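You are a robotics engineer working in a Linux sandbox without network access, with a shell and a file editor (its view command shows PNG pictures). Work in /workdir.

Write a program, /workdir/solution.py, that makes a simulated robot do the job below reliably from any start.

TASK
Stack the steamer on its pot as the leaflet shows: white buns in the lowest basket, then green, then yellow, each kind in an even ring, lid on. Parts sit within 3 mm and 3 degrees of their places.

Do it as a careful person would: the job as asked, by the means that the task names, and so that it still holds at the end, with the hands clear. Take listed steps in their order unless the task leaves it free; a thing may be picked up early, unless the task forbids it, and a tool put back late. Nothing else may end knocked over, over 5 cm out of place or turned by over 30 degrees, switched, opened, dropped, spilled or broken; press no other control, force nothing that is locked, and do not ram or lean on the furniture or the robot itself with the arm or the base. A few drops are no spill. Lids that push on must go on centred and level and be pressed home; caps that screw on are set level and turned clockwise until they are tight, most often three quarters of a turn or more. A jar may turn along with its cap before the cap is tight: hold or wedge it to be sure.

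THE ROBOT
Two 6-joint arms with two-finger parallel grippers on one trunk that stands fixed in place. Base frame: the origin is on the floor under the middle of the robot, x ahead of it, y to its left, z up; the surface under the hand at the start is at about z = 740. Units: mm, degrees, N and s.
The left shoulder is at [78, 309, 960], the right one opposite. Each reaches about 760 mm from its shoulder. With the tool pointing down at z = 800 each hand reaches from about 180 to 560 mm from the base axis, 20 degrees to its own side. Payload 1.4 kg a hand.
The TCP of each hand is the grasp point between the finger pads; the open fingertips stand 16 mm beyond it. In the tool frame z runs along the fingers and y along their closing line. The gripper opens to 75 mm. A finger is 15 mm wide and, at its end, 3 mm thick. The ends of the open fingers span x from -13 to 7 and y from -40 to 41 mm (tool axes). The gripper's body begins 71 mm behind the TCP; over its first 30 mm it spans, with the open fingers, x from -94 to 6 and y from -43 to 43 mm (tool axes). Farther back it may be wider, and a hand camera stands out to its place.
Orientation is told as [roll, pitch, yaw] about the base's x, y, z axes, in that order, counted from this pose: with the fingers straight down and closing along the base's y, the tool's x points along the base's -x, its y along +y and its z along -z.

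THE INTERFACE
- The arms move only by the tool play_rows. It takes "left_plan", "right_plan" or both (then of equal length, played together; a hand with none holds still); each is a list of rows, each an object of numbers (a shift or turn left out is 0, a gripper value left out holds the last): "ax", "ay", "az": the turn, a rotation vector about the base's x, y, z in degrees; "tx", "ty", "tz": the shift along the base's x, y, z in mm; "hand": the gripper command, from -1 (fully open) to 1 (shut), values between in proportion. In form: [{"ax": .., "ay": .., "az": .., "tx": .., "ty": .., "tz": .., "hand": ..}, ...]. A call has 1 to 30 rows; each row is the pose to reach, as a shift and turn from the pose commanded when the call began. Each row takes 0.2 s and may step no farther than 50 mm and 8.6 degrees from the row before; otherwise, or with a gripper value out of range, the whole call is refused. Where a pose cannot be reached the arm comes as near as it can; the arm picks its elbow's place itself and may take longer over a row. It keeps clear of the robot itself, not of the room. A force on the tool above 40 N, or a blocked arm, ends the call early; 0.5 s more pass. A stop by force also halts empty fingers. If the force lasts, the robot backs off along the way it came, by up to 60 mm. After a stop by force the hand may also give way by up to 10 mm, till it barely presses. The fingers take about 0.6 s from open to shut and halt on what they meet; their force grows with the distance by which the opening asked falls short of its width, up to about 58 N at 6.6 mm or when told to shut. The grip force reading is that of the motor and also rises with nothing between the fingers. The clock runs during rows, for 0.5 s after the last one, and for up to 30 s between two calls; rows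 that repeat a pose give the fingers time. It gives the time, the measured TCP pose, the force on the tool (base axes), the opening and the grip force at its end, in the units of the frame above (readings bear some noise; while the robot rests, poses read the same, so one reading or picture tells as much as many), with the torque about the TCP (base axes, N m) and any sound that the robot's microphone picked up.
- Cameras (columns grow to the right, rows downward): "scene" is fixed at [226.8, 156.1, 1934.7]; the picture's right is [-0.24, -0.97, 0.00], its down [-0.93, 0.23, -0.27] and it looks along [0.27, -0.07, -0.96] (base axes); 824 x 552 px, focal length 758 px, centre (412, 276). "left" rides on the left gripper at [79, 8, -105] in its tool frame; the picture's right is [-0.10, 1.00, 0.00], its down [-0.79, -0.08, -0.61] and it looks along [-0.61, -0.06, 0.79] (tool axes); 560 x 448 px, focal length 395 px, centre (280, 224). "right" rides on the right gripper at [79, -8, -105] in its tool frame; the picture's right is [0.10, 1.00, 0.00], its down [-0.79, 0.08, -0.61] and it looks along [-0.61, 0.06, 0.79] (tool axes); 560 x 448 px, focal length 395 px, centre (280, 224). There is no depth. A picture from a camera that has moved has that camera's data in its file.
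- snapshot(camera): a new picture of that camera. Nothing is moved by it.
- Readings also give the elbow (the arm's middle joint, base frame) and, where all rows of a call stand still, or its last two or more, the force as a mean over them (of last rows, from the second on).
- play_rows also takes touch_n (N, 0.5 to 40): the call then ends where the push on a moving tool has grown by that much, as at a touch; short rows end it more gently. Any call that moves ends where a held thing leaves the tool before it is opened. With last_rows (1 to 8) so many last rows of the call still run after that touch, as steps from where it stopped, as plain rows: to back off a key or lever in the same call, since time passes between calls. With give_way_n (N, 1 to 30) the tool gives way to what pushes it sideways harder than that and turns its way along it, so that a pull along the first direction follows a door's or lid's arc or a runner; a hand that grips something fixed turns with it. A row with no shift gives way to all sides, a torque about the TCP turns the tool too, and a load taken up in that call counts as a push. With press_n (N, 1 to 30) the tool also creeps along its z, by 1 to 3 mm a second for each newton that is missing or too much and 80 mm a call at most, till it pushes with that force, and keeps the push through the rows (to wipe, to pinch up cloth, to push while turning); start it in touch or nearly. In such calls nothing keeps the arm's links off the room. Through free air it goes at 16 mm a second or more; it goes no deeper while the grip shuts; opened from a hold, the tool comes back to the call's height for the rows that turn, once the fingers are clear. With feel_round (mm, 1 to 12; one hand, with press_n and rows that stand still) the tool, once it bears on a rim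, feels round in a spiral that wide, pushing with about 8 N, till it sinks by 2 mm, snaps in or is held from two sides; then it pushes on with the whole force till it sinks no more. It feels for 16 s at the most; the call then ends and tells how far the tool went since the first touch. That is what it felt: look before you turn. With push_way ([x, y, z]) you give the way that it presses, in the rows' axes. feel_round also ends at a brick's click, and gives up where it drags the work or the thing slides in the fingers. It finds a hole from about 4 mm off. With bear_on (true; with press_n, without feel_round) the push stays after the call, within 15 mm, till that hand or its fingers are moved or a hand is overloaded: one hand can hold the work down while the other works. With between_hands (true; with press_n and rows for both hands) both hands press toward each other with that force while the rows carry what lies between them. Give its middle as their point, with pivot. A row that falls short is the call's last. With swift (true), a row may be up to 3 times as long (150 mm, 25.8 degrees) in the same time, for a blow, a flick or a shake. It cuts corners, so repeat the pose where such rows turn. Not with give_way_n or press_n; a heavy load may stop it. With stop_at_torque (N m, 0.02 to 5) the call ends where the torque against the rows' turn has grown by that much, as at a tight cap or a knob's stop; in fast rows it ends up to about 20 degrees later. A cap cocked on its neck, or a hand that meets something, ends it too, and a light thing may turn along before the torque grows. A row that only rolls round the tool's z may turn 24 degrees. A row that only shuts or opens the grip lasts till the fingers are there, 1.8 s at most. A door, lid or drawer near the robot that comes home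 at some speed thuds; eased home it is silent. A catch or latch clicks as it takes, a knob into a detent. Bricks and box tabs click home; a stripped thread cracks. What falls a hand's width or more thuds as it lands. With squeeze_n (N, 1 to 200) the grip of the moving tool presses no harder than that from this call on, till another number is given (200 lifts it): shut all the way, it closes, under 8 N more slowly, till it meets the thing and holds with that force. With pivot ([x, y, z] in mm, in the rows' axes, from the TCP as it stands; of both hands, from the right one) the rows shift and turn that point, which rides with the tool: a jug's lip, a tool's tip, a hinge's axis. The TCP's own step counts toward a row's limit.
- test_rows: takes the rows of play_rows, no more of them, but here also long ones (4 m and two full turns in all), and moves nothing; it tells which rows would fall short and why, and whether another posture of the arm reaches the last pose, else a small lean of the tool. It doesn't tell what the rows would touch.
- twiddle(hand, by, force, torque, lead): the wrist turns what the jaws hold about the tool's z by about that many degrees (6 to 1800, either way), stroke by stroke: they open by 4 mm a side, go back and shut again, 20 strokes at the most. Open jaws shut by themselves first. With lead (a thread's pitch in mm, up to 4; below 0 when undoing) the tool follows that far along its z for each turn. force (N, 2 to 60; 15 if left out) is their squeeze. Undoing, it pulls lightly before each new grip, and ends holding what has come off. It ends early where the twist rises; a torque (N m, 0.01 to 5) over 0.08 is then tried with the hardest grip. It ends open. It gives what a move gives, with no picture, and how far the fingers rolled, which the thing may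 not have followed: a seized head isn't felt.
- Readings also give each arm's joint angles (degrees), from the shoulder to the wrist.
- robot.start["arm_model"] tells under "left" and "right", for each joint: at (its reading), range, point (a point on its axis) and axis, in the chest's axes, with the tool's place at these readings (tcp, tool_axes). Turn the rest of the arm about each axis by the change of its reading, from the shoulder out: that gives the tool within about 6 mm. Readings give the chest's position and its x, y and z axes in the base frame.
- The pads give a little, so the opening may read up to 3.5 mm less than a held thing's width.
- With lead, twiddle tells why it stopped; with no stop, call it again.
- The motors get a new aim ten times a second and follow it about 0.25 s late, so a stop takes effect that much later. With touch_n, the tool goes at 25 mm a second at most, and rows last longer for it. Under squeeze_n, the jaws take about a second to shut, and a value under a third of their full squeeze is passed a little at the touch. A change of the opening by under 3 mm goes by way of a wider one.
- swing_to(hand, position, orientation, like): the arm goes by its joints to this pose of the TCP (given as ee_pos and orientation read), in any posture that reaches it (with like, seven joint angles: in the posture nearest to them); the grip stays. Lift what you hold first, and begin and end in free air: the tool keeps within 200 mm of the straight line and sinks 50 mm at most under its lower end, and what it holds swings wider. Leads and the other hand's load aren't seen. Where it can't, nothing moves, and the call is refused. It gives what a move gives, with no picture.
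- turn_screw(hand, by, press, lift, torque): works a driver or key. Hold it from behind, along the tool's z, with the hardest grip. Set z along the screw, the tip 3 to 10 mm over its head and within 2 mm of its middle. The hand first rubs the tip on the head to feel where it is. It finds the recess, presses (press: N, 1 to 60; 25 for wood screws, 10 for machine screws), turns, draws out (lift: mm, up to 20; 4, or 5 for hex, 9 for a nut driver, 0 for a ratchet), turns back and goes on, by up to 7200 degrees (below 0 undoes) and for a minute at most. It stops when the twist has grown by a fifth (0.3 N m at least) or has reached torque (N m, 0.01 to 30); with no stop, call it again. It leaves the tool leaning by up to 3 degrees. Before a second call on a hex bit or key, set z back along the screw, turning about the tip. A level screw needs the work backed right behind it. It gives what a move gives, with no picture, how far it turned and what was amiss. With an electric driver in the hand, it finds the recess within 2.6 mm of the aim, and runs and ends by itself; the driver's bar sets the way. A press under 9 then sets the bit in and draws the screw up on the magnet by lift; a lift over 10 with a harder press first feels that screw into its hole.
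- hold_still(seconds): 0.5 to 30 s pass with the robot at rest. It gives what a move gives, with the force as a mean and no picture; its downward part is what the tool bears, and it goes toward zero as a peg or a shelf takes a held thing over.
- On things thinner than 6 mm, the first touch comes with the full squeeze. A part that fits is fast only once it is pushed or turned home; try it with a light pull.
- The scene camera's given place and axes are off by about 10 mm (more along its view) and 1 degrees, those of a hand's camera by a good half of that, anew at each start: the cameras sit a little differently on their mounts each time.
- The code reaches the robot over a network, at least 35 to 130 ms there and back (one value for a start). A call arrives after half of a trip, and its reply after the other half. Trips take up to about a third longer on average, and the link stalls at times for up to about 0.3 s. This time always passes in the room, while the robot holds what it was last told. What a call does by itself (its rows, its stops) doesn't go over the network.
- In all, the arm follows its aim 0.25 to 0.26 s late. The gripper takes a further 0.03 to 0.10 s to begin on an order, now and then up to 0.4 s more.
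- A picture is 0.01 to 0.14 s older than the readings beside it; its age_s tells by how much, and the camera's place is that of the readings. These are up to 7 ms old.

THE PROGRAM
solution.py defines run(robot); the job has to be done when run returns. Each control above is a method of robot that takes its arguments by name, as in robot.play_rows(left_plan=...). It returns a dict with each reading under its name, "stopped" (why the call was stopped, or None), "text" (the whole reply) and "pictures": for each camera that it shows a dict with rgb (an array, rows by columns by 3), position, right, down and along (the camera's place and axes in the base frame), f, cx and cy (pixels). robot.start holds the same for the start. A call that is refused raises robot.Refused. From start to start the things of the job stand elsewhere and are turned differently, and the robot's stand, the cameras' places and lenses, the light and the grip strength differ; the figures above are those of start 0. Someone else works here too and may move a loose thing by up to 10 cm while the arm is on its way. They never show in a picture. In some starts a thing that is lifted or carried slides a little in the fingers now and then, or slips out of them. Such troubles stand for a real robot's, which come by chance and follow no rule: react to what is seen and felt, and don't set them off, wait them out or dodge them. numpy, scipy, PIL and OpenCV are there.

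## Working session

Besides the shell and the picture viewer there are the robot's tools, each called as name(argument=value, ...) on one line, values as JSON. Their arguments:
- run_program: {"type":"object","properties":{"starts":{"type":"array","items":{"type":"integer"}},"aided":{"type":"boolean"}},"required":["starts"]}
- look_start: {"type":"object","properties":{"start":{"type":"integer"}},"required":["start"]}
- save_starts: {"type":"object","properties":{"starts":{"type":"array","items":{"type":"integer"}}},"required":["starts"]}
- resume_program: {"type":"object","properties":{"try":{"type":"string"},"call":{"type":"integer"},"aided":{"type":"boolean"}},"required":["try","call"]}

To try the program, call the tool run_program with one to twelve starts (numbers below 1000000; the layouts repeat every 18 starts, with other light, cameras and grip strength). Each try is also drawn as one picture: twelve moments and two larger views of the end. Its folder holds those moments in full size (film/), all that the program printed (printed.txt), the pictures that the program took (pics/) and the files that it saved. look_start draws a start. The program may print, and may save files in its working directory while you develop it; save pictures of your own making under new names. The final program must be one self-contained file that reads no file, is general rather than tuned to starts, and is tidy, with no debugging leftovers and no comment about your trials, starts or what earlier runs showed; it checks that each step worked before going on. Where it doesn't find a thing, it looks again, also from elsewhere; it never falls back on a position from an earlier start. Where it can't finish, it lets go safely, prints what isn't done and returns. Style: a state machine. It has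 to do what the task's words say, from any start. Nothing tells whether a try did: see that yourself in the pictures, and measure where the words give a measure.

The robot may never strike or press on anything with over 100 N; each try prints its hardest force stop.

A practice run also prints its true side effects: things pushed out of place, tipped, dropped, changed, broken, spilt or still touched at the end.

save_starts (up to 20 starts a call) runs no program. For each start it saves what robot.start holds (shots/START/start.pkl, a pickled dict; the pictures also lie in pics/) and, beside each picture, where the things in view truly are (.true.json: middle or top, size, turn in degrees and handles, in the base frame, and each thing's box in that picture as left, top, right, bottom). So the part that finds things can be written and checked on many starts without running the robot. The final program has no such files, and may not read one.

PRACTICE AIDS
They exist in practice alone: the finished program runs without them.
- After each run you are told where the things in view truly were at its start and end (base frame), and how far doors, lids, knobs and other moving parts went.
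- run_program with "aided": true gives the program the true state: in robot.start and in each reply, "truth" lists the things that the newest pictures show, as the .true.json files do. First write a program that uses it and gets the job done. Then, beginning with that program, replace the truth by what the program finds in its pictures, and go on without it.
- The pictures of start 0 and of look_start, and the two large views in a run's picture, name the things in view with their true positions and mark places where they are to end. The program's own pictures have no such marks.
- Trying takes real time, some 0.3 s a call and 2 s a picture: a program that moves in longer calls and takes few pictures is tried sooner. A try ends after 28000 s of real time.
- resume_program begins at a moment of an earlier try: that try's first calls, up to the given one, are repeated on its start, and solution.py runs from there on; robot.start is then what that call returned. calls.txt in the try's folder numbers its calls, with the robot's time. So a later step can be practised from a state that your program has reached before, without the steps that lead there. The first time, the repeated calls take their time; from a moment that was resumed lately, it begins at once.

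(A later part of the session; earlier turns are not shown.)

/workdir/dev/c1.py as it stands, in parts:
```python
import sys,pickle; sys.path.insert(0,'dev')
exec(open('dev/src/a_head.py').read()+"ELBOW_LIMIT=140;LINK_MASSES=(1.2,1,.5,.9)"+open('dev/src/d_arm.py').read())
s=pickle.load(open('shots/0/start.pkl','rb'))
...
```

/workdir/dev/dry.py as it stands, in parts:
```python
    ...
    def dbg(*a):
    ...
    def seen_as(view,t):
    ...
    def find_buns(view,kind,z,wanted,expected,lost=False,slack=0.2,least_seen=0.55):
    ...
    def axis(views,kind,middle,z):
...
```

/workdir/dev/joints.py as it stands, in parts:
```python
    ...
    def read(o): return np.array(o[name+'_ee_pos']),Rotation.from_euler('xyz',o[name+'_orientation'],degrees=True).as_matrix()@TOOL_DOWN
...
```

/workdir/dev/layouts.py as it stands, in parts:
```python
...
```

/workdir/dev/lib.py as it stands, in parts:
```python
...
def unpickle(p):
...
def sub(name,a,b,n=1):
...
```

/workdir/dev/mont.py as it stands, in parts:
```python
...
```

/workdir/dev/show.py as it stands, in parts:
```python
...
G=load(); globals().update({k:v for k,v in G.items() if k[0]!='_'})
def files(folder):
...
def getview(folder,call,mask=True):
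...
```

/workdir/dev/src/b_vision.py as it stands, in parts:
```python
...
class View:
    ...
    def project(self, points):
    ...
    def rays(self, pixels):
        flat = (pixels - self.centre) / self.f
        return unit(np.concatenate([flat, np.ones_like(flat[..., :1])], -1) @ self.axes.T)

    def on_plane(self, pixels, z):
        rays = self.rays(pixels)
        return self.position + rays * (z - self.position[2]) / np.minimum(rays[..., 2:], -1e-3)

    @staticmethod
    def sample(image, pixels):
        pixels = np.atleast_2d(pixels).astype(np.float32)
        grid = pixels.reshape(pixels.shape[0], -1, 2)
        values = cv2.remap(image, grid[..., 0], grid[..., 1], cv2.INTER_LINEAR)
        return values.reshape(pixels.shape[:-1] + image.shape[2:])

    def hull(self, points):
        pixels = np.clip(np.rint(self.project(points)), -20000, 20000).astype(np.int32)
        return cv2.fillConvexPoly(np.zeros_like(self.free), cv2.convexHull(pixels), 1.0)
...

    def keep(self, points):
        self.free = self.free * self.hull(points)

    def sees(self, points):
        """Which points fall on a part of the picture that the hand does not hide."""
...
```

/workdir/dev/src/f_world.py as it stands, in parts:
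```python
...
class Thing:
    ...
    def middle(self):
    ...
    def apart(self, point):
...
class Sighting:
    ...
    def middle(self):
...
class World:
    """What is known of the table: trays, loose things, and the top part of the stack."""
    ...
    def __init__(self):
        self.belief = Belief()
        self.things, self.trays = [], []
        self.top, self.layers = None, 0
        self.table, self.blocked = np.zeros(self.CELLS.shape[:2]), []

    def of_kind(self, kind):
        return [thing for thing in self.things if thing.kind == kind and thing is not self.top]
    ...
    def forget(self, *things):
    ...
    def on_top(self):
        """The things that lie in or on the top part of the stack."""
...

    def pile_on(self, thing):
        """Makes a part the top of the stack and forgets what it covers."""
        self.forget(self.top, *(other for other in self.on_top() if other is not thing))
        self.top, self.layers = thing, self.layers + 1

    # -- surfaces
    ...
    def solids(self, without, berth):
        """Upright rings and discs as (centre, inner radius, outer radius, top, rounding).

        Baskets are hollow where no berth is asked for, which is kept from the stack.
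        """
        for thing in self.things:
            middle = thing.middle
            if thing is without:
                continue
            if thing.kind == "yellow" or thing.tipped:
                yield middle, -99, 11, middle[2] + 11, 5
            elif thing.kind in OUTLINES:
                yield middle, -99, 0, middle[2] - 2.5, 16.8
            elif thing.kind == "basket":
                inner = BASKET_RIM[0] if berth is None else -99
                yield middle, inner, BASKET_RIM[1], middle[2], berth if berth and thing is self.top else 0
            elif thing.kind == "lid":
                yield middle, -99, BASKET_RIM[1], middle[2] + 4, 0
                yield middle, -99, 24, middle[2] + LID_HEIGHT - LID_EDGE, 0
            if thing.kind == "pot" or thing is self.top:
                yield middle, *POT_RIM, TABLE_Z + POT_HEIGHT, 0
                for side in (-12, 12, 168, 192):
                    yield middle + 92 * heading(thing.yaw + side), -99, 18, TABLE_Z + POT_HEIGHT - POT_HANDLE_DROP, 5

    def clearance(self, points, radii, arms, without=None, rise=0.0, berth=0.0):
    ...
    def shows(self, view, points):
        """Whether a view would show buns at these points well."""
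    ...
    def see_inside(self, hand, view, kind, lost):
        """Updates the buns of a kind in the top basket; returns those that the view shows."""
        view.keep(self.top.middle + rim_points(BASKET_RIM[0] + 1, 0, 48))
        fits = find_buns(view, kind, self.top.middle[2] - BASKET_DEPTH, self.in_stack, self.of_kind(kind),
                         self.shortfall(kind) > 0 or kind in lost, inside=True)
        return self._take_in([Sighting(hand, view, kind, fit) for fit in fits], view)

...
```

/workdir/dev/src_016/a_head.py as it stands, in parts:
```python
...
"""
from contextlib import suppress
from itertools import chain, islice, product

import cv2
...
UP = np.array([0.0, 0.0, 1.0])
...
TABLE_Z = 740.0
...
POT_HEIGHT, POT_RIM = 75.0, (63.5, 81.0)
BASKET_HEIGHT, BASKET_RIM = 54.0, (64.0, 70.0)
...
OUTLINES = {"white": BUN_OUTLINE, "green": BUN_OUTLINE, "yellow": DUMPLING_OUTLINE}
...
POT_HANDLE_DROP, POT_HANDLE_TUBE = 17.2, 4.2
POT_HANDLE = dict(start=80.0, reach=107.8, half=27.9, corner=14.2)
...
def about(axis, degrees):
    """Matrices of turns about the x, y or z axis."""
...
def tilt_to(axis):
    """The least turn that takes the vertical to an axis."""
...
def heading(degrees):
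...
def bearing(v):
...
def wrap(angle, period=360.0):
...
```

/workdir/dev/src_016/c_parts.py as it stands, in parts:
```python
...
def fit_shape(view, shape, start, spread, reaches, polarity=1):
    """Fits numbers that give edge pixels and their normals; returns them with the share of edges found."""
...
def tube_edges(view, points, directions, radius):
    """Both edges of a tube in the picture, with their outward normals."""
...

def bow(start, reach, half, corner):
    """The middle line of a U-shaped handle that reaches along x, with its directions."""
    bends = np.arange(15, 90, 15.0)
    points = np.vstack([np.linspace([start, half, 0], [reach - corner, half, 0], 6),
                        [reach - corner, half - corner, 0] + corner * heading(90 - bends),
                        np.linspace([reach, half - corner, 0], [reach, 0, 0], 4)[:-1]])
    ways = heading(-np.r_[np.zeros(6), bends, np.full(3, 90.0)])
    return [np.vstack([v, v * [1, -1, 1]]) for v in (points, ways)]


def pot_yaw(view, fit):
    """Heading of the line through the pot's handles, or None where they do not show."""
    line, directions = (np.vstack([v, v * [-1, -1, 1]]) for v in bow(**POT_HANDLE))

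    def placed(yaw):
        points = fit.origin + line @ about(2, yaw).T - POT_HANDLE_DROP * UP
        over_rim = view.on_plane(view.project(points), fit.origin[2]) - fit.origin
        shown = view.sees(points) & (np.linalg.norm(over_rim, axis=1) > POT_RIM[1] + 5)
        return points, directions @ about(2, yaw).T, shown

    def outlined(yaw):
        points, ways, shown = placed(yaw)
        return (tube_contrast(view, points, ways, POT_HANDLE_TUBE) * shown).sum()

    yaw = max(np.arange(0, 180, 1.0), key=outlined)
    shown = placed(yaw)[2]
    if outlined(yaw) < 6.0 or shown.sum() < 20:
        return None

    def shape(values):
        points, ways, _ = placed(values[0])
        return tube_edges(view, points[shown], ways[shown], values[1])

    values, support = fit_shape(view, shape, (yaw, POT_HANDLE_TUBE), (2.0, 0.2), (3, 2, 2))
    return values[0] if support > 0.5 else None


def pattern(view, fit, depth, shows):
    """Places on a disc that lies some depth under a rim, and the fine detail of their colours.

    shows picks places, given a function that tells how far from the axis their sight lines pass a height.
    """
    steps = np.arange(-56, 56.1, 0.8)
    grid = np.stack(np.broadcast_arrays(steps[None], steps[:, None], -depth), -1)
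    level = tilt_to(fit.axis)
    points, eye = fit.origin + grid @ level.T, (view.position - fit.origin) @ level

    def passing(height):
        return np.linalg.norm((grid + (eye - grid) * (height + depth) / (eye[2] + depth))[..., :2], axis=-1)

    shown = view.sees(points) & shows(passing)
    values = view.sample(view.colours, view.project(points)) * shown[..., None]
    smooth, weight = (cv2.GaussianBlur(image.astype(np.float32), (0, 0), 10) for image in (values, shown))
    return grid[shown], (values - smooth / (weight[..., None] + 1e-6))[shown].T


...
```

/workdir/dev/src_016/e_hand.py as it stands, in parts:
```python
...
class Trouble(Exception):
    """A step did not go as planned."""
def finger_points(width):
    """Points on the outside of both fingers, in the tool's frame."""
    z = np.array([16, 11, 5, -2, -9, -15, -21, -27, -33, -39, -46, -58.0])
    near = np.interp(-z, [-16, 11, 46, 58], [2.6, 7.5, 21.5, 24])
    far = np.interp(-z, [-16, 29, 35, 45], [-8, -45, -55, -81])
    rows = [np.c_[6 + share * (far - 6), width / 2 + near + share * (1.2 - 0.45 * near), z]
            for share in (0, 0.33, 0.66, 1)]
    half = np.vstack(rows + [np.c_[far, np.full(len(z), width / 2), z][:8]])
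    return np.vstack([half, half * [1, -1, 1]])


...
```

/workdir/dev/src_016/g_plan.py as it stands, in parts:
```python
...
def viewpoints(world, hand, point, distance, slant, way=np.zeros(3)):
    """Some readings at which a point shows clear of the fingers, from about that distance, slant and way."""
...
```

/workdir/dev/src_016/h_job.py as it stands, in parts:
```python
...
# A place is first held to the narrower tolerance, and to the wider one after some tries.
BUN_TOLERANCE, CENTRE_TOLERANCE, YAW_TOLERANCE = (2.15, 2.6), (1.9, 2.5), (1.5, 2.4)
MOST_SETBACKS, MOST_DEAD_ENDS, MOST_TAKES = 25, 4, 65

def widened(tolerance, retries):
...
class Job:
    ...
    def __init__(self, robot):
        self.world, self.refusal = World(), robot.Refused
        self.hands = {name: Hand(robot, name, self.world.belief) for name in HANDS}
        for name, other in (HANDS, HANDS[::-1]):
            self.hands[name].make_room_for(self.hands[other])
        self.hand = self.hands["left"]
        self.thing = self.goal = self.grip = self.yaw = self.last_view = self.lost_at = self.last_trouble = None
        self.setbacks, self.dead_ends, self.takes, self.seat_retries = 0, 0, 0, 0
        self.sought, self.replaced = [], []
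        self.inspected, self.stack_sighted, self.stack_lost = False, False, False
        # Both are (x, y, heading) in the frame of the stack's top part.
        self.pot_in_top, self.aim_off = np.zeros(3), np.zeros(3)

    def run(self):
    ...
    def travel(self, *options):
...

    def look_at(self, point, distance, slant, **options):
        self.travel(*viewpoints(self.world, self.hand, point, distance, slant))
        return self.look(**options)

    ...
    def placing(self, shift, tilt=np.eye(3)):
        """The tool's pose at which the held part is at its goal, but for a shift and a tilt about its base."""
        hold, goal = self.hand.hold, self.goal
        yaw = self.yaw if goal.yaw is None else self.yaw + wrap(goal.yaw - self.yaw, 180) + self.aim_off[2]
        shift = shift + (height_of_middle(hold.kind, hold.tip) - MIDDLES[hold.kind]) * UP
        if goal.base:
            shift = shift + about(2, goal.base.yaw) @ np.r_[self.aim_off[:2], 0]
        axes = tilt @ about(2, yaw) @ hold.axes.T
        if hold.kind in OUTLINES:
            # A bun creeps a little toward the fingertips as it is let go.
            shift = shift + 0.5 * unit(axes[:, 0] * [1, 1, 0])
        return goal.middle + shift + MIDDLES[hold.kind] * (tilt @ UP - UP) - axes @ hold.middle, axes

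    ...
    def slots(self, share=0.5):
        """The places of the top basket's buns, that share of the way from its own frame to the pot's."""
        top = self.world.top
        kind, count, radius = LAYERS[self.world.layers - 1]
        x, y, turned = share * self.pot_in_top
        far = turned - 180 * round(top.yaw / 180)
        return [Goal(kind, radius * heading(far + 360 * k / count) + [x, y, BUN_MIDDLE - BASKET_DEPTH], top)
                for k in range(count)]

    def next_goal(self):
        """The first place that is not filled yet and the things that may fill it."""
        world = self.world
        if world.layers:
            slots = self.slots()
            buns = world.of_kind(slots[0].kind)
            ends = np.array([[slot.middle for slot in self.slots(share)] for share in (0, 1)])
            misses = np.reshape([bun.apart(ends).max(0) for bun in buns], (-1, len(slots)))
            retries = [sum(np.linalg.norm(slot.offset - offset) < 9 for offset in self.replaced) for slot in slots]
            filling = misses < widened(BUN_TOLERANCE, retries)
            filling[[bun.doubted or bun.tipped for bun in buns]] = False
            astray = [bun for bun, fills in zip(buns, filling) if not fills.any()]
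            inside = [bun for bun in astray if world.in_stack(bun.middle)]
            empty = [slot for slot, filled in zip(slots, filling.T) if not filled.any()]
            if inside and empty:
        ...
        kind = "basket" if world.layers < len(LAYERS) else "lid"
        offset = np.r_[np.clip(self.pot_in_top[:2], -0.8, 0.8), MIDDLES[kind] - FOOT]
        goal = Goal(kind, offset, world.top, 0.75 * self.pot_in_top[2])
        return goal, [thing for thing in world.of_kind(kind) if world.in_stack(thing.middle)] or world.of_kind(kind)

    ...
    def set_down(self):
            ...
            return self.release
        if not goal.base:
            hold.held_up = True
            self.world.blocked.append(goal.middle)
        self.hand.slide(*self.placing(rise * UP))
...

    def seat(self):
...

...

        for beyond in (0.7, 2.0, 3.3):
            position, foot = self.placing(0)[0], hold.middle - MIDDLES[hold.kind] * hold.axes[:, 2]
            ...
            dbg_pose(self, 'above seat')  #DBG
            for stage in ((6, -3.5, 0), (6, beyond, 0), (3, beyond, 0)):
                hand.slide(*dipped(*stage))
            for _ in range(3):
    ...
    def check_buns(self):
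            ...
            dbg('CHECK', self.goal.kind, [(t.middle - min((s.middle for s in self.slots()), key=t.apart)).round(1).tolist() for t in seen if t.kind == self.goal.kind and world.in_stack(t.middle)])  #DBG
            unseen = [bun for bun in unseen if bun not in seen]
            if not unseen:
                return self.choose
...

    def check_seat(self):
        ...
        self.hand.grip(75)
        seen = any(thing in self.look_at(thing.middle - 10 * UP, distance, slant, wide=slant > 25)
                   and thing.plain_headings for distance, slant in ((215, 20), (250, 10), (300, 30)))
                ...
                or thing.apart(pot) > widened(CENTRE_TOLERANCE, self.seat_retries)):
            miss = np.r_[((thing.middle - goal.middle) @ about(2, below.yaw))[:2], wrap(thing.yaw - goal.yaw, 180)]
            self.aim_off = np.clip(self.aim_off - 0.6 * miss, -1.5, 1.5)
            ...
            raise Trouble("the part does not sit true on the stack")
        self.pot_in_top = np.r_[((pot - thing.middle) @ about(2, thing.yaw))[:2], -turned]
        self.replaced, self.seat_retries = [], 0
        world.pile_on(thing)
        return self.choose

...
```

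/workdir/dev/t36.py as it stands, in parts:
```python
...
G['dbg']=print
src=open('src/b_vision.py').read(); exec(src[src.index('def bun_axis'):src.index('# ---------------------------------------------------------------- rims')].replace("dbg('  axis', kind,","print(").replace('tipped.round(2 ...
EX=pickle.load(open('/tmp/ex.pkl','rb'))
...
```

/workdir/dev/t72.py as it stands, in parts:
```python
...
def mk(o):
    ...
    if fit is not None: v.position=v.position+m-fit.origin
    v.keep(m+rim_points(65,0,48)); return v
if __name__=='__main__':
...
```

```bash
cd /workdir/dev; python3 - <<'E'
from lib import *
sub('a_head.py','from contextlib import suppress\n','from contextlib import suppress\nfrom copy import copy\n')
sub('b_vision.py','''    def keep(self, points):
        self.free = self.free * self.hull(points)
''','''    def within(self, points):
        """This view with all left out but the hull of some points."""
        view = copy(self)
        view.free = self.free * self.hull(points)
        return view
''')
sub('f_world.py','view.keep(self.top.middle','view = view.within(self.top.middle')
sub('c_parts.py','''def bow(start, reach, half, corner):
    """The middle line of a U-shaped handle that reaches along x, with its directions."""
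    bends = np.arange(15, 90, 15.0)
''','''def handles(yaw, start, reach, half, corner):
    """The middle lines of the pot's two U-shaped handles, from the middle of its rim, with their directions."""
    bends = np.arange(15, 90, 15.0)
''')
sub('c_parts.py','''    return [np.vstack([v, v * [1, -1, 1]]) for v in (points, ways)]
''','''    points, ways = (np.vstack([v * [x, y, 1] for x in (1, -1) for y in (1, -1)]) @ about(2, yaw).T
                    for v in (points, ways))
    return points - POT_HANDLE_DROP * UP, ways
''')
sub('c_parts.py','''    line, directions = (np.vstack([v, v * [-1, -1, 1]]) for v in bow(**POT_HANDLE))

    def placed(yaw):
        points = fit.origin + line @ about(2, yaw).T - POT_HANDLE_DROP * UP
        over_rim = view.on_plane(view.project(points), fit.origin[2]) - fit.origin
        shown = view.sees(points) & (np.linalg.norm(over_rim, axis=1) > POT_RIM[1] + 5)
        return points, directions @ about(2, yaw).T, shown
''','''    def placed(yaw):
        line, ways = handles(yaw, **POT_HANDLE)
        points = fit.origin + line
        over_rim = view.on_plane(view.project(points), fit.origin[2]) - fit.origin
        return points, ways, view.sees(points) & (np.linalg.norm(over_rim, axis=1) > POT_RIM[1] + 5)
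''')
sub('c_parts.py','''def pattern(view, fit, depth, shows):''','''def pot_under(view, fit, height, expected):
    """The pot's (x, y, heading) from a rim that lies some height over its own, or None where no handle shows."""
    level = tilt_to(fit.axis)

    def placed(values):
        line, ways = handles(values[2], **POT_HANDLE)
        return line + [values[0], values[1], -height], ways

    line, eye = placed(expected)[0], (view.position - fit.origin) @ level
    shares = (np.linspace(0, -height, 12) - line[0, 2]) / (eye[2] - line[0, 2])
    passing = np.linalg.norm((line + np.multiply.outer(shares, eye - line))[..., :2], axis=-1)
    shown = (passing.min(0) > BASKET_RIM[1] + 8) & (passing[-1] > POT_RIM[1] + 7) & view.sees(fit.origin + line @ level.T)
    if shown.sum() < 12:
        return None

    def shape(values):
        points, ways = (part[shown] @ level.T for part in placed(values))
        return tube_edges(view, fit.origin + points, ways, values[3])

    values, support = fit_shape(view, shape, np.r_[expected, POT_HANDLE_TUBE], (3, 3, 2, 0.2), (5, 3, 2, 2))
    return values[:3] if support > 0.8 else None


def pattern(view, fit, depth, shows):''')
sub('f_world.py','''        self.top, self.layers = None, 0
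''','''        self.top, self.layers = None, 0
        # The pot's (x, y, heading) in the frame of the stack's top part.
        self.pot_in_top = np.zeros(3)
''')
sub('f_world.py','''    def pile_on(self, thing):
        """Makes a part the top of the stack and forgets what it covers."""
        self.forget(self.top, *(other for other in self.on_top() if other is not thing))
        self.top, self.layers = thing, self.layers + 1
''','''    def pile_on(self, thing, pot):
        """Makes a part, in whose frame the pot is given, the top of the stack and forgets what it covers."""
        self.forget(self.top, *(other for other in self.on_top() if other is not thing))
        self.top, self.layers, self.pot_in_top = thing, self.layers + 1, pot
''')
sub('f_world.py','''    @staticmethod
    def _rim(view''','''    def see_pot(self, view, thing, trust):
        """The pot's (x, y, heading) in the frame of a part on the stack, and whether a view showed its handles."""
        top = self.top
        offset = top.middle + about(2, top.yaw) @ np.r_[self.pot_in_top[:2], 0] - thing.middle
        expected = np.r_[offset[:2], top.yaw + self.pot_in_top[2]]
        fit = self._rim(view, thing.kind, thing.middle, UP, 0.5)
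        found = fit and pot_under(view, fit, thing.middle[2] - TABLE_Z - POT_HEIGHT, expected)
        dbg('  pot', thing.kind, self.layers, 'expected', expected.round(1), 'found', None if found is None else found.round(1), 'yaw', round(thing.yaw, 1))  #DBG
        x, y, yaw = expected if found is None else expected + trust * (found - expected)
        return np.r_[([x, y, 0] @ about(2, thing.yaw))[:2], wrap(yaw - thing.yaw, 180)], found is not None

    @staticmethod
    def _rim(view''')
sub('f_world.py','''                yield middle, *POT_RIM, TABLE_Z + POT_HEIGHT, 0
                for side in (-12, 12, 168, 192):
                    yield middle + 92 * heading(thing.yaw + side), -99, 18, TABLE_Z + POT_HEIGHT - POT_HANDLE_DROP, 5
''','''                yield middle, *POT_RIM, TABLE_Z + POT_HEIGHT, (berth or 0) / 2
                for handle in middle + 92 * heading(thing.yaw + np.array([-12, 12, 168, 192])):
                    yield handle, -99, 18, TABLE_Z + POT_HEIGHT - POT_HANDLE_DROP, 5 + (berth or 0) / 2
''')
sub('e_hand.py','[-8, -45, -55, -81]','[-8, -47.5, -57.5, -81]')
sub('h_job.py','(2.15, 2.6), (1.9, 2.5), (1.5, 2.4)','(1.9, 2.5), (1.5, 2.4), (1.4, 2.4)')
sub('h_job.py','MOST_TAKES = 25, 4, 65','MOST_TAKES = 25, 4, 75')
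sub('h_job.py','''        # Both are (x, y, heading) in the frame of the stack's top part.
        self.pot_in_top, self.aim_off = np.zeros(3), np.zeros(3)
''','''        # Makes up for a part's last miss, as (x, y, heading) in the frame of the stack's top part.
        self.aim_off = np.zeros(3)
''')
sub('h_job.py','''    def look_at(self, point, distance, slant, **options):
        self.travel(*viewpoints(self.world, self.hand, point, distance, slant))
''','''    def look_at(self, point, distance, slant, way=np.zeros(3), **options):
        self.travel(*viewpoints(self.world, self.hand, point, distance, slant, way))
''')
sub('h_job.py','''        if hold.kind in OUTLINES:
            # A bun creeps a little toward the fingertips as it is let go.
            shift = shift + 0.5''','''        if hold.kind in ("white", "green"):
            # A round bun creeps a little toward the fingertips as it is let go.
            shift = shift + 0.55''')
sub('h_job.py','share * self.pot_in_top','share * self.world.pot_in_top')
sub('h_job.py','np.clip(self.pot_in_top[:2]','np.clip(world.pot_in_top[:2]')
sub('h_job.py','0.75 * self.pot_in_top[2]','0.75 * world.pot_in_top[2]')
sub('h_job.py','''        if not goal.base:
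            hold.held_up = True
''','''        if goal.base:
            self.stack_lost = True
        else:
            hold.held_up = True
''')
sub('h_job.py','for beyond in (0.7, 2.0, 3.3):','for beyond in (0.0, 1.5, 3.0):')
sub('h_job.py','''            for stage in ((6, -3.5, 0), (6, beyond, 0), (3, beyond, 0)):
''','''            # The joints' friction carries the foot on as the levelling begins.
            for stage in ((6, -3.5, 0), (6, beyond - 0.8, 0), (3, beyond - 1.5, 0)):
''')
sub('h_job.py','''            unseen = [bun for bun in unseen if bun not in seen]
''','''            if world.top in seen:
                world.pot_in_top = world.see_pot(self.last_view, world.top, 0.4)[0]
            unseen = [bun for bun in unseen if bun not in seen]
''')
s=open('src/h_job.py').read()
a=s.index('        seen = any(thing in self.look_at(thing.middle - 10 * UP'); b=s.index('            miss = np.r_[((thing.middle - goal.middle)')
s=s[:a]+'''        for distance, slant in ((215, 22), (250, 16), (300, 30)):
            self.look_at(thing.middle - 10 * UP, distance, slant, heading(wrap(below.yaw, 180)), wide=slant > 25)
            pot, shown = world.see_pot(self.last_view, thing, 0.8)
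            if shown and thing.plain_headings:
                break
        dbg('CHECK', goal.kind, thing.plain_headings, (thing.middle - goal.middle).round(1), 'pot', pot.round(1), shown, thing.axis.round(3))  #DBG
        if not (thing.plain_headings and thing.axis[2] == 1 and abs(thing.middle[2] - goal.middle[2]) < 2.5
                and thing.apart(goal.middle) < 5):
            raise Trouble("the part does not sit in the rim")
        if (abs(pot[2]) > widened(YAW_TOLERANCE, self.seat_retries)
                or np.hypot(*pot[:2]) > widened(CENTRE_TOLERANCE, self.seat_retries)):
'''+s[b:]
s=s.replace('''        self.pot_in_top = np.r_[((pot - thing.middle) @ about(2, thing.yaw))[:2], -turned]
''','').replace('world.pile_on(thing)','world.pile_on(thing, pot)')
open('src/h_job.py','w').write(s)
E
grep -n "pot_in_top\|bow(\|\.keep(" src/*.py dry.py | cut -c1-140; sed -n 95,175p dry.py | cut -c1-260
```

```text
src/f_world.py:113:        self.pot_in_top = np.zeros(3)
src/f_world.py:150:        self.top, self.layers, self.pot_in_top = thing, self.layers + 1, pot
src/f_world.py:301:        offset = top.middle + about(2, top.yaw) @ np.r_[self.pot_in_top[:2], 0] - thing.middle
src/f_world.py:302:        expected = np.r_[offset[:2], top.yaw + self.pot_in_top[2]]
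src/h_job.py:146:        x, y, turned = share * self.world.pot_in_top
src/h_job.py:171:        offset = np.r_[np.clip(world.pot_in_top[:2], -0.8, 0.8), MIDDLES[kind] - FOOT]
src/h_job.py:172:        goal = Goal(kind, offset, world.top, 0.75 * world.pot_in_top[2])
src/h_job.py:498:                world.pot_in_top = world.see_pot(self.last_view, world.top, 0.4)[0]
                c=[t for t in things if np.hypot(*(t.middle-pot.middle)[:2])>70]
                if c:
                    t=job[0].thing and min(c,key=lambda t:np.linalg.norm(t.middle-job[0].thing.middle)); t=t if t and rng.random()<0.7 else c[rng.integers(len(c))]
                    for _ in range(50):
                        m=t.middle+heading(rng.uniform(0,360))*rng.uniform(30,100); r=17 if t.kind in OUTLINES else 70
                        if m[0]>190+r and min(np.hypot(m[0]-60,abs(m[1])-300),999)<690 and all(o is t or np.hypot(*(o.middle-m)[:2])>r+(25 if o.kind in OUTLINES else 90) for o in things) and min(abs(World.beyond_tray(m,x)+4) for x in trays)>r+6:
                            t.middle=m; t.R=about(2,rng.uniform(-30,30))@t.R; drop(t); dbg('EVENT move',t.kind,m.round()); break
            if 'hand' in rows[-1]:
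                w=37.5*(1-rows[-1]['hand'])
                if a.held and w>GRIPPED[a.held.kind]+1: drop(a.held); a.held=None
                if w<1:
                    for t in things:
                        l=(t.middle-p)@R
                        ok={'basket':abs(np.hypot(*(t.middle-p)[:2])-67)<12 and -25<p[2]-t.middle[2]<10,'lid':np.linalg.norm(t.middle+21.5*UP-p-R@PADS)<8,'pot':False}.get(t.kind,np.linalg.norm(l-[0,0,8])<13)
                        if ok:
                            if t.kind in OUTLINES: l[1]=6*(t.axis@R)[1]
                            a.held=t; t.held=(l,R.T@t.R); w=GRIPPED[t.kind]-1; break
                a.width=w
            o=s.reply(); o['text']=text; return o
    robot=Robot()
    # oracle sight
    def cam():
        h=job[0].hand; p,R=true(h.name); return p+R@h.mount[0],R@h.mount[1]
    def seen_as(view,t):
        p,R=cam(); M=view.axes@R.T; return view.position+M@(t.middle-p),M@t.R
    def covered(t): return any(o is not t and o.kind in('basket','lid') and not o.held and np.hypot(*(o.middle-t.middle)[:2])<60 and o.middle[2]>t.middle[2]+10 and (t.kind not in OUTLINES or o.middle[2]-BASKET_DEPTH>t.middle[2] or o.kind=='lid') for o in thing
    def fit_of(view,t,sd):
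        m,R=seen_as(view,t); f=Fit(m+rng.normal(size=3)*sd,R[:,2]); f.R=R; f.t=t; f.support=f.seen=f.closeness=1.
        f.information=np.diag([1/sd**2]*3+[3e4]*3); return f
    def find_buns(view,kind,z,wanted,expected,lost=False,slack=0.2,least_seen=0.55):
        out=[]
        for t in things:
            if t.kind==kind and not t.held and not covered(t):
                f=fit_of(view,t,0.25)
                if t.tipped and not lost and not any(e.tipped and e.apart(f.origin)<10 for e in expected): continue
                if not t.tipped: f.axis=UP
                if (f.origin-view.position)@view.axes[:,2]>20 and view.sees(f.origin+rim_points(16,0)).mean()>least_seen and wanted(f.origin) and abs(f.origin[2]-z-13)<35 and not job[0].world.hidden(view.position,f.origin[None]).any(): out.append(f)
        return out
    def rim(view,kind,middle,axis,least_seen):
        for t in things:
            if t.kind==kind and not t.held and not covered(t):
                f=fit_of(view,t,0.15); P=f.origin+rim_points(67,0)
                if np.linalg.norm(np.cross(f.origin-middle,unit(middle-view.position)))<14 and np.linalg.norm(f.origin-middle)<40 and (view.sees(P)&((P-view.position)@view.axes[:,2]>5)).mean()>least_seen: return f
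    def rim_spots(view,radii,z,around,span):
        for t in things:
            if t.kind in RIMS and not t.held and not covered(t):
                m=seen_as(view,t)[0]; p=view.on_plane(view.project(m),z)
                if np.linalg.norm((p-around)[:2])<span and abs(m[2]-z)<40: yield p
    def yaw(view,f): return bearing(f.R[:,0])+rng.normal()*0.2
    def held(view,kind,middle,axis):
        t=arms[job[0].hand.name].held; f=Fit(t.held[0]+rng.normal(size=3)*0.15,t.held[1][:,2]); f.support=f.seen=1.; f.information=np.eye(6)*20; f.R=t.held[1]; f.t=t; return f
    def measure_round(s,view):
        t=arms[job[0].hand.name].held; s.middle=t.held[0].copy(); R=t.held[1]; s.axes=R if R[:,0]@s.axes[:,0]>0 else R@about(2,180.); return True
    def surfaces(w,views): w.trays=list(trays); w.table=(np.min([World.beyond_tray(w.CELLS,t) for t in trays],0)>0)*(w.CELLS[...,0]<800)*(abs(w.CELLS[...,1])<650)*1.
    def axis(views,kind,middle,z):
        t=min(things,key=lambda t:np.linalg.norm(t.middle-middle)); return t.axis if t.tipped else UP
    def track(view,kind,middle,axis):
        t=min((t for t in things if t.kind==kind),key=lambda t:np.linalg.norm(seen_as(view,t)[0]-middle)); f=fit_of(view,t,0.25)
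        if np.linalg.norm(f.origin-middle)>15: f.support=0.1
        return f
    G.update(track_bun=track,has_colour=lambda *a:True,find_buns=find_buns,rim_spots=rim_spots,weave_yaw=lambda v,f:0. if f.t.kind=='lid' else None,find_held_bun=held,bun_axis=axis)
    YAW_FINDERS.update(pot=yaw,basket=yaw,lid=yaw); World._rim=staticmethod(rim); World.map_surfaces=surfaces; Hold._measure_round=measure_round
    t0=time.time(); said=[]; G['print']=said.append
    j=Job(robot); job[0]=j
    for h in j.hands.values(): h.mount_support=1
    try: j.run()
    except Exception: said.append(traceback.format_exc())
    stack=sorted((t for t in things if np.hypot(*(t.middle-pot.middle)[:2])<60),key=lambda t:t.middle[2])
    print('layout',k,said,'calls',N[0],'t %.0f'%N[1],'cpu %.0f'%(time.time()-t0),'takes',j.takes,'setbacks',j.setbacks,'worst',np.round(worst[0],1),worst[1],''.join(t.kind[0].upper() if t.tipped else t.kind[0] for t in stack),flush=True)
    if not verbose:
        out={}
        for s in LOG:
            if any(w in s for w in('TROUBLE','TOUCH','REACH','route score','SHORT','STATE search','STATE examine','EVENT')):
                c,rest=s.split('] ',1); key=re.sub(r'[-\d.]+','',rest).strip()[:200]; num=re.findall(r'-?\d+\.\d',rest)
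                out.setdefault(key,[]).append(c[1:].split()[0]+(':'+num[0] if num else ''))
        for a,b in out.items(): print('    ',a,len(b),' '.join(b[:12]))
    return j,things,LOG
if __name__=='__main__':
    ks=range(18) if sys.argv[1]=='all' else [int(x) for x in sys.argv[1].split(',')]
    for k in ks: dry(k,int(sys.argv[2]) if len(sys.argv)>2 else 0,'v' in sys.argv,0.1 if 'e' in sys.argv else None)
```

```bash
cd /workdir/dev; python3 - <<'E'
s=open('dry.py').read()
s=s.replace("def find_buns(view,kind,z,wanted,expected,lost=False,slack=0.2,least_seen=0.55):\n        out=[]","def find_buns(view,kind,z,wanted,expected,lost,inside=False):\n        out=[]; least_seen=0.4 if inside else 0.55")
s=s.replace("    G.update(track_bun=track,","""    real_under=G.setdefault('_real_under',G['pot_under'])
    def under(view,fit,height,expected):
        G['fit_shape']=lambda v,sh,st,*a:(np.array(st),1.)
        if real_under(view,fit,height,expected) is None: return None
        m,R=seen_as(view,pot); d=(m-fit.origin)@tilt_to(fit.axis); return np.r_[d[:2]+rng.normal(size=2)*0.2,expected[2]+wrap(bearing(R[:,0])-expected[2],180)]
    G.update(pot_under=under,track_bun=track,""")
open('dry.py','w').write(s)
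E
sed -i 's/v.keep(m+rim_points(65,0,48)); return v/return v.within(m+rim_points(65,0,48))/' t72.py
cat > t80.py <<'E'
from show import *
np.set_printoptions(precision=1,suppress=True,linewidth=200)
for run in ('016_start54','016_start67','016_start70'):
    folder='/workdir/runs/'+run; F=files(folder); out=[]
    for V in unpickle(folder+'/views.pkl'):
        for t in V['things']:
            if t[0]=='pot' and not V['hold'] and np.linalg.norm(V['position']-t[1])<300:
                v,_=getview(folder,V['call']); f=World._rim(v,'pot',t[1],UP,0.5)
                if f: y=pot_yaw(v,f); out.append(('pot',V['call'],y and round(wrap(y-t[2],180),1)))
            if t[0]=='lid' and t[1][2]>900 and not V['hold']:
                v,_=getview(folder,V['call']); f=World._rim(v,'lid',t[1],UP,0.5)
                if f: out.append(('lid',V['call'],pot_under(v,f,t[1][2]-815,np.r_[0,0,t[2]]),round(t[2],1)))
    print(run,out)
E
python3 t80.py; (python3 dry.py 0,2,8 1 > /tmp/a.txt & python3 dry.py 16,4,5 1 > /tmp/b.txt; wait); cut -c1-200 /tmp/a.txt /tmp/b.txt
```

```text
016_start54 [('pot', 26, np.float64(-0.4)), ('pot', 28, None), ('pot', 30, np.float64(0.3)), ('lid', 748, None, np.float64(-0.8))]
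016_start67 [('pot', 108, np.float64(0.1)), ('pot', 122, np.float64(-0.0)), ('pot', 124, np.float64(-0.0)), ('lid', 700, array([ 0.3,  2.3, -0.3]), np.float64(-1.6))]
016_start70 [('pot', 26, np.float64(-0.1)), ('pot', 28, None), ('pot', 30, np.float64(0.4))]
layout 0 ['Traceback (most recent call last):\n  File "/workdir/dev/dry.py", line 165, in dry\n    try: j.run()\n         ~~~~~^^\n  File "sol", line 1861, in run\n  File "sol", line 2282, in release\
layout 2 ['Traceback (most recent call last):\n  File "/workdir/dev/dry.py", line 165, in dry\n    try: j.run()\n         ~~~~~^^\n  File "sol", line 1861, in run\n  File "sol", line 2282, in release\
     STATE search 1 23
layout 8 ['Traceback (most recent call last):\n  File "/workdir/dev/dry.py", line 165, in dry\n    try: j.run()\n         ~~~~~^^\n  File "sol", line 1861, in run\n  File "sol", line 2282, in release\
     STATE search 1 23
layout 16 ['Traceback (most recent call last):\n  File "/workdir/dev/dry.py", line 165, in dry\n    try: j.run()\n         ~~~~~^^\n  File "sol", line 1861, in run\n  File "sol", line 2282, in release
layout 4 ['Traceback (most recent call last):\n  File "/workdir/dev/dry.py", line 165, in dry\n    try: j.run()\n         ~~~~~^^\n  File "sol", line 1861, in run\n  File "sol", line 2282, in release\
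layout 5 ['Traceback (most recent call last):\n  File "/workdir/dev/dry.py", line 165, in dry\n    try: j.run()\n         ~~~~~^^\n  File "sol", line 1861, in run\n  File "sol", line 2282, in release\
```

```bash
cd /workdir/dev; head -c 900 /tmp/a.txt; grep -n "_rim\b\|def dry\|G=load\|^G" dry.py | cut -c1-200; sed -n 1,22p dry.py | cut -c1-240
```

```text
layout 0 ['Traceback (most recent call last):\n  File "/workdir/dev/dry.py", line 165, in dry\n    try: j.run()\n         ~~~~~^^\n  File "sol", line 1861, in run\n  File "sol", line 2282, in release\n  File "sol", line 1197, in grip\n  File "/workdir/dev/dry.py", line 104, in play_rows\n    if a.held and w>GRIPPED[a.held.kind]+1: drop(a.held); a.held=None\n                                            ~~~~^^^^^^^^\n  File "/workdir/dev/dry.py", line 54, in drop\n    t.held=None; t.middle[2]=under(t)+height_of_middle(t.kind,t.axis)\n                             ~~~~~^^^\nTypeError: dry.<locals>.under() missing 3 required positional arguments: \'fit\', \'height\', and \'expected\'\n'] calls 48 t 80 cpu 5 takes 1 setbacks 0 worst 6.5 34 pb
layout 2 ['Traceback (most recent call last):\n  File "/workdir/dev/dry.py", line 165, in dry\n    try: j.run()\n         ~~~~~^^\n  File "sol", line 18619:def dry(k,seed=0,verbose=False,events=None,arm_sd=1.0):
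161:    YAW_FINDERS.update(pot=yaw,basket=yaw,lid=yaw); World._rim=staticmethod(rim); World.map_surfaces=surfaces; Hold._measure_round=measure_round
"""python3 dev/dry.py layout [seed] [v] : whole job with a fake robot and oracle sight"""
import sys; sys.path.insert(0,'/workdir/dev')
from lib import *
from layouts import layout
import time, traceback, re
def make(verbose):
    src=''.join(open(f).read() for f in sorted(glob.glob('/workdir/dev/src/[a-y]_*.py')))
    g={}; exec(compile(src,'sol','exec'),g); return g
def dry(k,seed=0,verbose=False,events=None,arm_sd=1.0):
    G=make(verbose); globals().update({a:b for a,b in G.items() if a[0]!='_'})
    rng=np.random.default_rng(seed*100+k); LOG=[]; N=[0,0.0]
    def dbg(*a):
        s='[%d %.0f] '%(N[0],N[1])+' '.join(str(x) for x in a); LOG.append(s)
        if verbose: print(s)
    def tool_text(axes):
        z,y,x=Rotation.from_matrix(axes@TOOL_DOWN).as_euler('ZYX',degrees=True); return '(%.0f %.0f %.0f)'%(z,-y,x)
    no=lambda *a,**k:None
    G.update(dbg=dbg,tool_text=tool_text,dbg_view=no,dbg_seen=lambda j,v,s:dbg(' look',j.hand.name,j.hand.pose[0].round(),''.join(t.kind[0] for t in s)),dbg_pose=no,dbg_world=no,dbg_hook=no,dbg_after=no,dbg_robot=lambda r:r)
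    class T:
        def __init__(s,kind,m,yaw): s.kind,s.middle,s.R=kind,np.array(m,float),about(2,yaw); s.held=None
        yaw=property(lambda s:bearing(s.R[:,0])); axis=property(lambda s:s.R[:,2]); tipped=property(lambda s:s.R[2,2]<0.9)
    L=layout(k); things=[T(n,np.r_[c[:2],z+MIDDLES[n]],y+90) for n,c,y,z in L if n!='tray']
```

```bash
cd /workdir/dev; sed -i 's/    def under(view,fit,height,expected):/    def under2(view,fit,height,expected):/; s/pot_under=under,/pot_under=under2,/' dry.py; python3 - <<'E'
s=open('dry.py').read()
s=s.replace("'STATE examine','EVENT')","'STATE examine','EVENT','found None')")
open('dry.py','w').write(s)
E
(python3 dry.py 0,2,8 1 > /tmp/a.txt & python3 dry.py 16,4,5 1 > /tmp/b.txt; wait); cut -c1-200 /tmp/a.txt /tmp/b.txt
```

```text
layout 0 ['The steamer is stacked and filled.'] calls 522 t 872 cpu 65 takes 24 setbacks 0 worst -1.2 101 pwwwwwbgggggbyyyybl
     pot basket  expected [   ] found None yaw 7 53:-0.1 55:-0.1 57:-0.2 196:0.3 272:0.1 331:0.1 455:-0.2
     pot basket  expected [     ] found None yaw 2 95:0.1 393:0.1
     route score 2 273:-11.0 282:-11.0
     pot lid  expected [    ] found None yaw 1 519:0.3
layout 2 ['The steamer is stacked and filled.'] calls 561 t 921 cpu 65 takes 20 setbacks 0 worst 1.9 272 pwwwwwbgggggbyyyybl
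     STATE search 1 23
     pot basket  expected [   ] found None yaw 2 168:-0.2 498:0.3
     pot basket  expected [    ] found None yaw 3 170:0.1 172:0.1 435:0.2
     pot basket  expected [     ] found None yaw 1 210:0.3
     pot basket  expected [      ] found None yaw 1 311:-1.7
     pot basket  expected [  ] found None yaw 1 352:-0.2
     pot lid  expected [    ] found None yaw 1 558:0.1
layout 8 ['The steamer is stacked and filled.'] calls 557 t 898 cpu 138 takes 20 setbacks 0 worst -0.9 393 pwwwwwbgggggbyyyybl
     STATE search 1 23
     pot basket  expected [      ] found None yaw 4 155:0.1 310:0.7 330:0.8 349:0.8
     pot basket  expected [    ] found None yaw 4 157:0.5 159:0.6 509:0.2 528:0.2
     pot basket  expected [  ] found None yaw 2 198:0.4 281:0.1
     pot basket  expected [     ] found None yaw 2 306:0.7 308:-0.1
     pot basket  expected [   ] found None yaw 1 447:-0.2
     pot lid  expected [    ] found None yaw 1 554:0.1
layout 16 ['Not done: the green buns, the basket for the yellow buns, the yellow buns, the lid. Last trouble: the next part is not found or cannot be gripped.'] calls 554 t 997 cpu 135 takes 16 setbac
     pot basket  expected [     ] found None yaw 1 53:0.1
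     STATE examine 6 55 240 420 462 505 548
     pot basket  expected [    ] found None yaw 4 119:-0.2 213:-0.2 264:0.7 359:0.5
     pot basket  expected [  ] found None yaw 1 238:0.3
     TROUBLE the next part is not found or cannot be gripped 5 359 423 466 509 552
     STATE search 4 360 424 467 510
layout 4 ['The steamer is stacked and filled.'] calls 588 t 1011 cpu 73 takes 28 setbacks 2 worst 2.6 235 pwwwwwbgggggbyyyybl
     pot basket  expected [    ] found None yaw 7 53:0.2 55:0.3 57:0.2 81:0.2 103:0.2 122:0.2 141:0.2
     STATE examine 4 57 207 213 399
     pot basket  expected [  ] found None yaw 8 203:0.2 205:0.2 207:0.2 239:0.2 258:0.2 297:0.2 335:0.2 372:0.2
     pot basket  expected [     ] found None yaw 1 397:0.2
     route score inf 2 407 409
     TROUBLE no clear way for the arm 2 407 409
     SHORT 1 409:0.5
     pot basket  expected [   ] found None yaw 4 448:-0.1 485:-0.1 522:-0.1 559:-0.1
     pot lid  expected [  ] found None yaw 1 585:0.1
layout 5 ['The steamer is stacked and filled.'] calls 604 t 1061 cpu 191 takes 28 setbacks 0 worst 1.9 599 pwwwwwbgggggbyyyybl
     pot basket  expected [    ] found None yaw 6 53:0.1 55:0.1 196:0.1 258:-0.2 353:-0.1 412:-0.1
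     pot basket  expected [     ] found None yaw 4 57:0.1 84:0.1 122:0.1 233:0.1
     STATE examine 2 57 437
     pot basket  expected [   ] found None yaw 3 279:-0.1 316:-0.1 391:-0.1
     route score 2 392:-9.7 400:-6.9
     pot lid  expected [   ] found None yaw 1 601:-0.1
```

```bash
cd /workdir/dev; (python3 dry.py 16 1 v > /tmp/v16.txt & (sed 's#dev/src/#dev/src_016/#; s/real_under=G.setdefault.*/real_under=0/' dry.py > dry_old.py; python3 dry_old.py 16 1 > /tmp/b.txt); wait); cut -c1-200 /tmp/b.txt; grep -E "CHOSEN|TROUBLE|thing green|errors|  pot " /tmp/v16.txt | cut -c1-150 | head -40
```

```text
layout 16 ['Traceback (most recent call last):\n  File "/workdir/dev/dry_old.py", line 165, in dry\n    try: j.run()\n         ~~~~~^^\n  File "sol", line 1811, in run\n  File "sol", line 2251, in che
     STATE examine 1 53
[28 55] CHOSEN left basket [381.8 289.4 798. ] tool (-24 20 -0) goal [512.7  89.5 862.1] 0.3547093286630712
[53 88]   pot basket 0 expected [-0.   0.1  0.4] found None yaw 0.3
[55 92]   pot basket 0 expected [0.1 0.  0.4] found [-0.3  0.3  0.6] yaw 0.3
[62 110] CHOSEN left white [ 436.9 -130.4  757. ] tool (-162 -0 7) goal [481.5 111.9 832.4] None
[82 145]   pot basket 1 expected [-0.2  0.3  0.6] found [-0.1  0.7  0.5] yaw 0.4
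[83 151] CHOSEN right white [ 507.7 -100.5  757. ] tool (24 10 0) goal [356. -64. 757.] None
[100 180] CHOSEN left white [355.5 -64.3 757. ] tool (-48 15 0) goal [482.   67.1 832.2] None
[119 212]   pot basket 1 expected [-0.2  0.4  0.6] found None yaw 0.4
[119 212] CHOSEN left white [ 447.4 -281.9  757.2] tool (-48 53 -7) goal [524.  126.2 832.1] None
[139 245]   pot basket 1 expected [-0.2  0.4  0.5] found [-0.3  0.7  0.6] yaw 0.4
[140 249] CHOSEN right white [650.7 -88.9 753. ] tool (6 45 0) goal [356. -64. 757.] None
[157 279] CHOSEN left white [355.5 -63.8 757. ] tool (-48 40 0) goal [524.7  53.5 832.1] None
[176 309]   pot basket 1 expected [-0.2  0.6  0.5] found [-0.1  0.1  0.6] yaw 0.3
[177 315] CHOSEN right white [ 343.8 -362.7  752.8] tool (-12 -0 0) goal [356. -64. 757.] None
[194 341] CHOSEN left white [355.5 -64.3 757. ] tool (-48 35 0) goal [550.9  89.9 832. ] None
[213 371]   pot basket 1 expected [-0.2  0.4  0.5] found None yaw 0.3
[213 371] CHOSEN left basket [379.9 455.6 797.9] tool (12 20 0) goal [512.7  89.8 909. ] 0.4442654787855067
[238 408]   pot basket 1 expected [0.3 0.4 0.5] found None yaw 0.7
[240 412]   pot basket 1 expected [0.6 0.3 0.5] found [ 0.7 -0.6  0.4] yaw 0.3
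[245 428] CHOSEN left green [327.9  81.2 752.8] tool (-48 10 -0) goal [481.4 111.6 878.9] None
[264 459]   pot basket 2 expected [ 0.7 -0.4  0.5] found None yaw 0.4
[265 465] CHOSEN right green [562.1 -54.  757.1] tool (72 35 -7) goal [356. -64. 757.] None
[282 494] CHOSEN left green [355.6 -64.4 757. ] tool (-48 15 -7) goal [482.   66.8 878.9] None
[301 526]   pot basket 2 expected [ 0.7 -0.4  0.5] found [ 0.6 -0.2  0.5] yaw 0.4
[301 526] CHOSEN left green [ 390.1 -279.5  757.1] tool (-66 53 -0) goal [524.2 125.9 879. ] None
[322 563]   pot basket 2 expected [ 0.6 -0.4  0.5] found [ 0.3 -0.3  0.5] yaw 0.4
[323 567] CHOSEN right green [ 544.6 -452.2  753. ] tool (-18 15 0) goal [356. -64. 757.] None
[340 596] CHOSEN left green [355.5 -64.3 757. ] tool (-48 40 0) goal [524.8  53.2 878.9] None
[359 626]   pot basket 2 expected [ 0.5 -0.3  0.5] found None yaw 0.4
[359 626] TROUBLE the next part is not found or cannot be gripped 
[423 744] TROUBLE the next part is not found or cannot be gripped 
[466 827] TROUBLE the next part is not found or cannot be gripped 
[509 909] TROUBLE the next part is not found or cannot be gripped 
[552 991] TROUBLE the next part is not found or cannot be gripped 
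```

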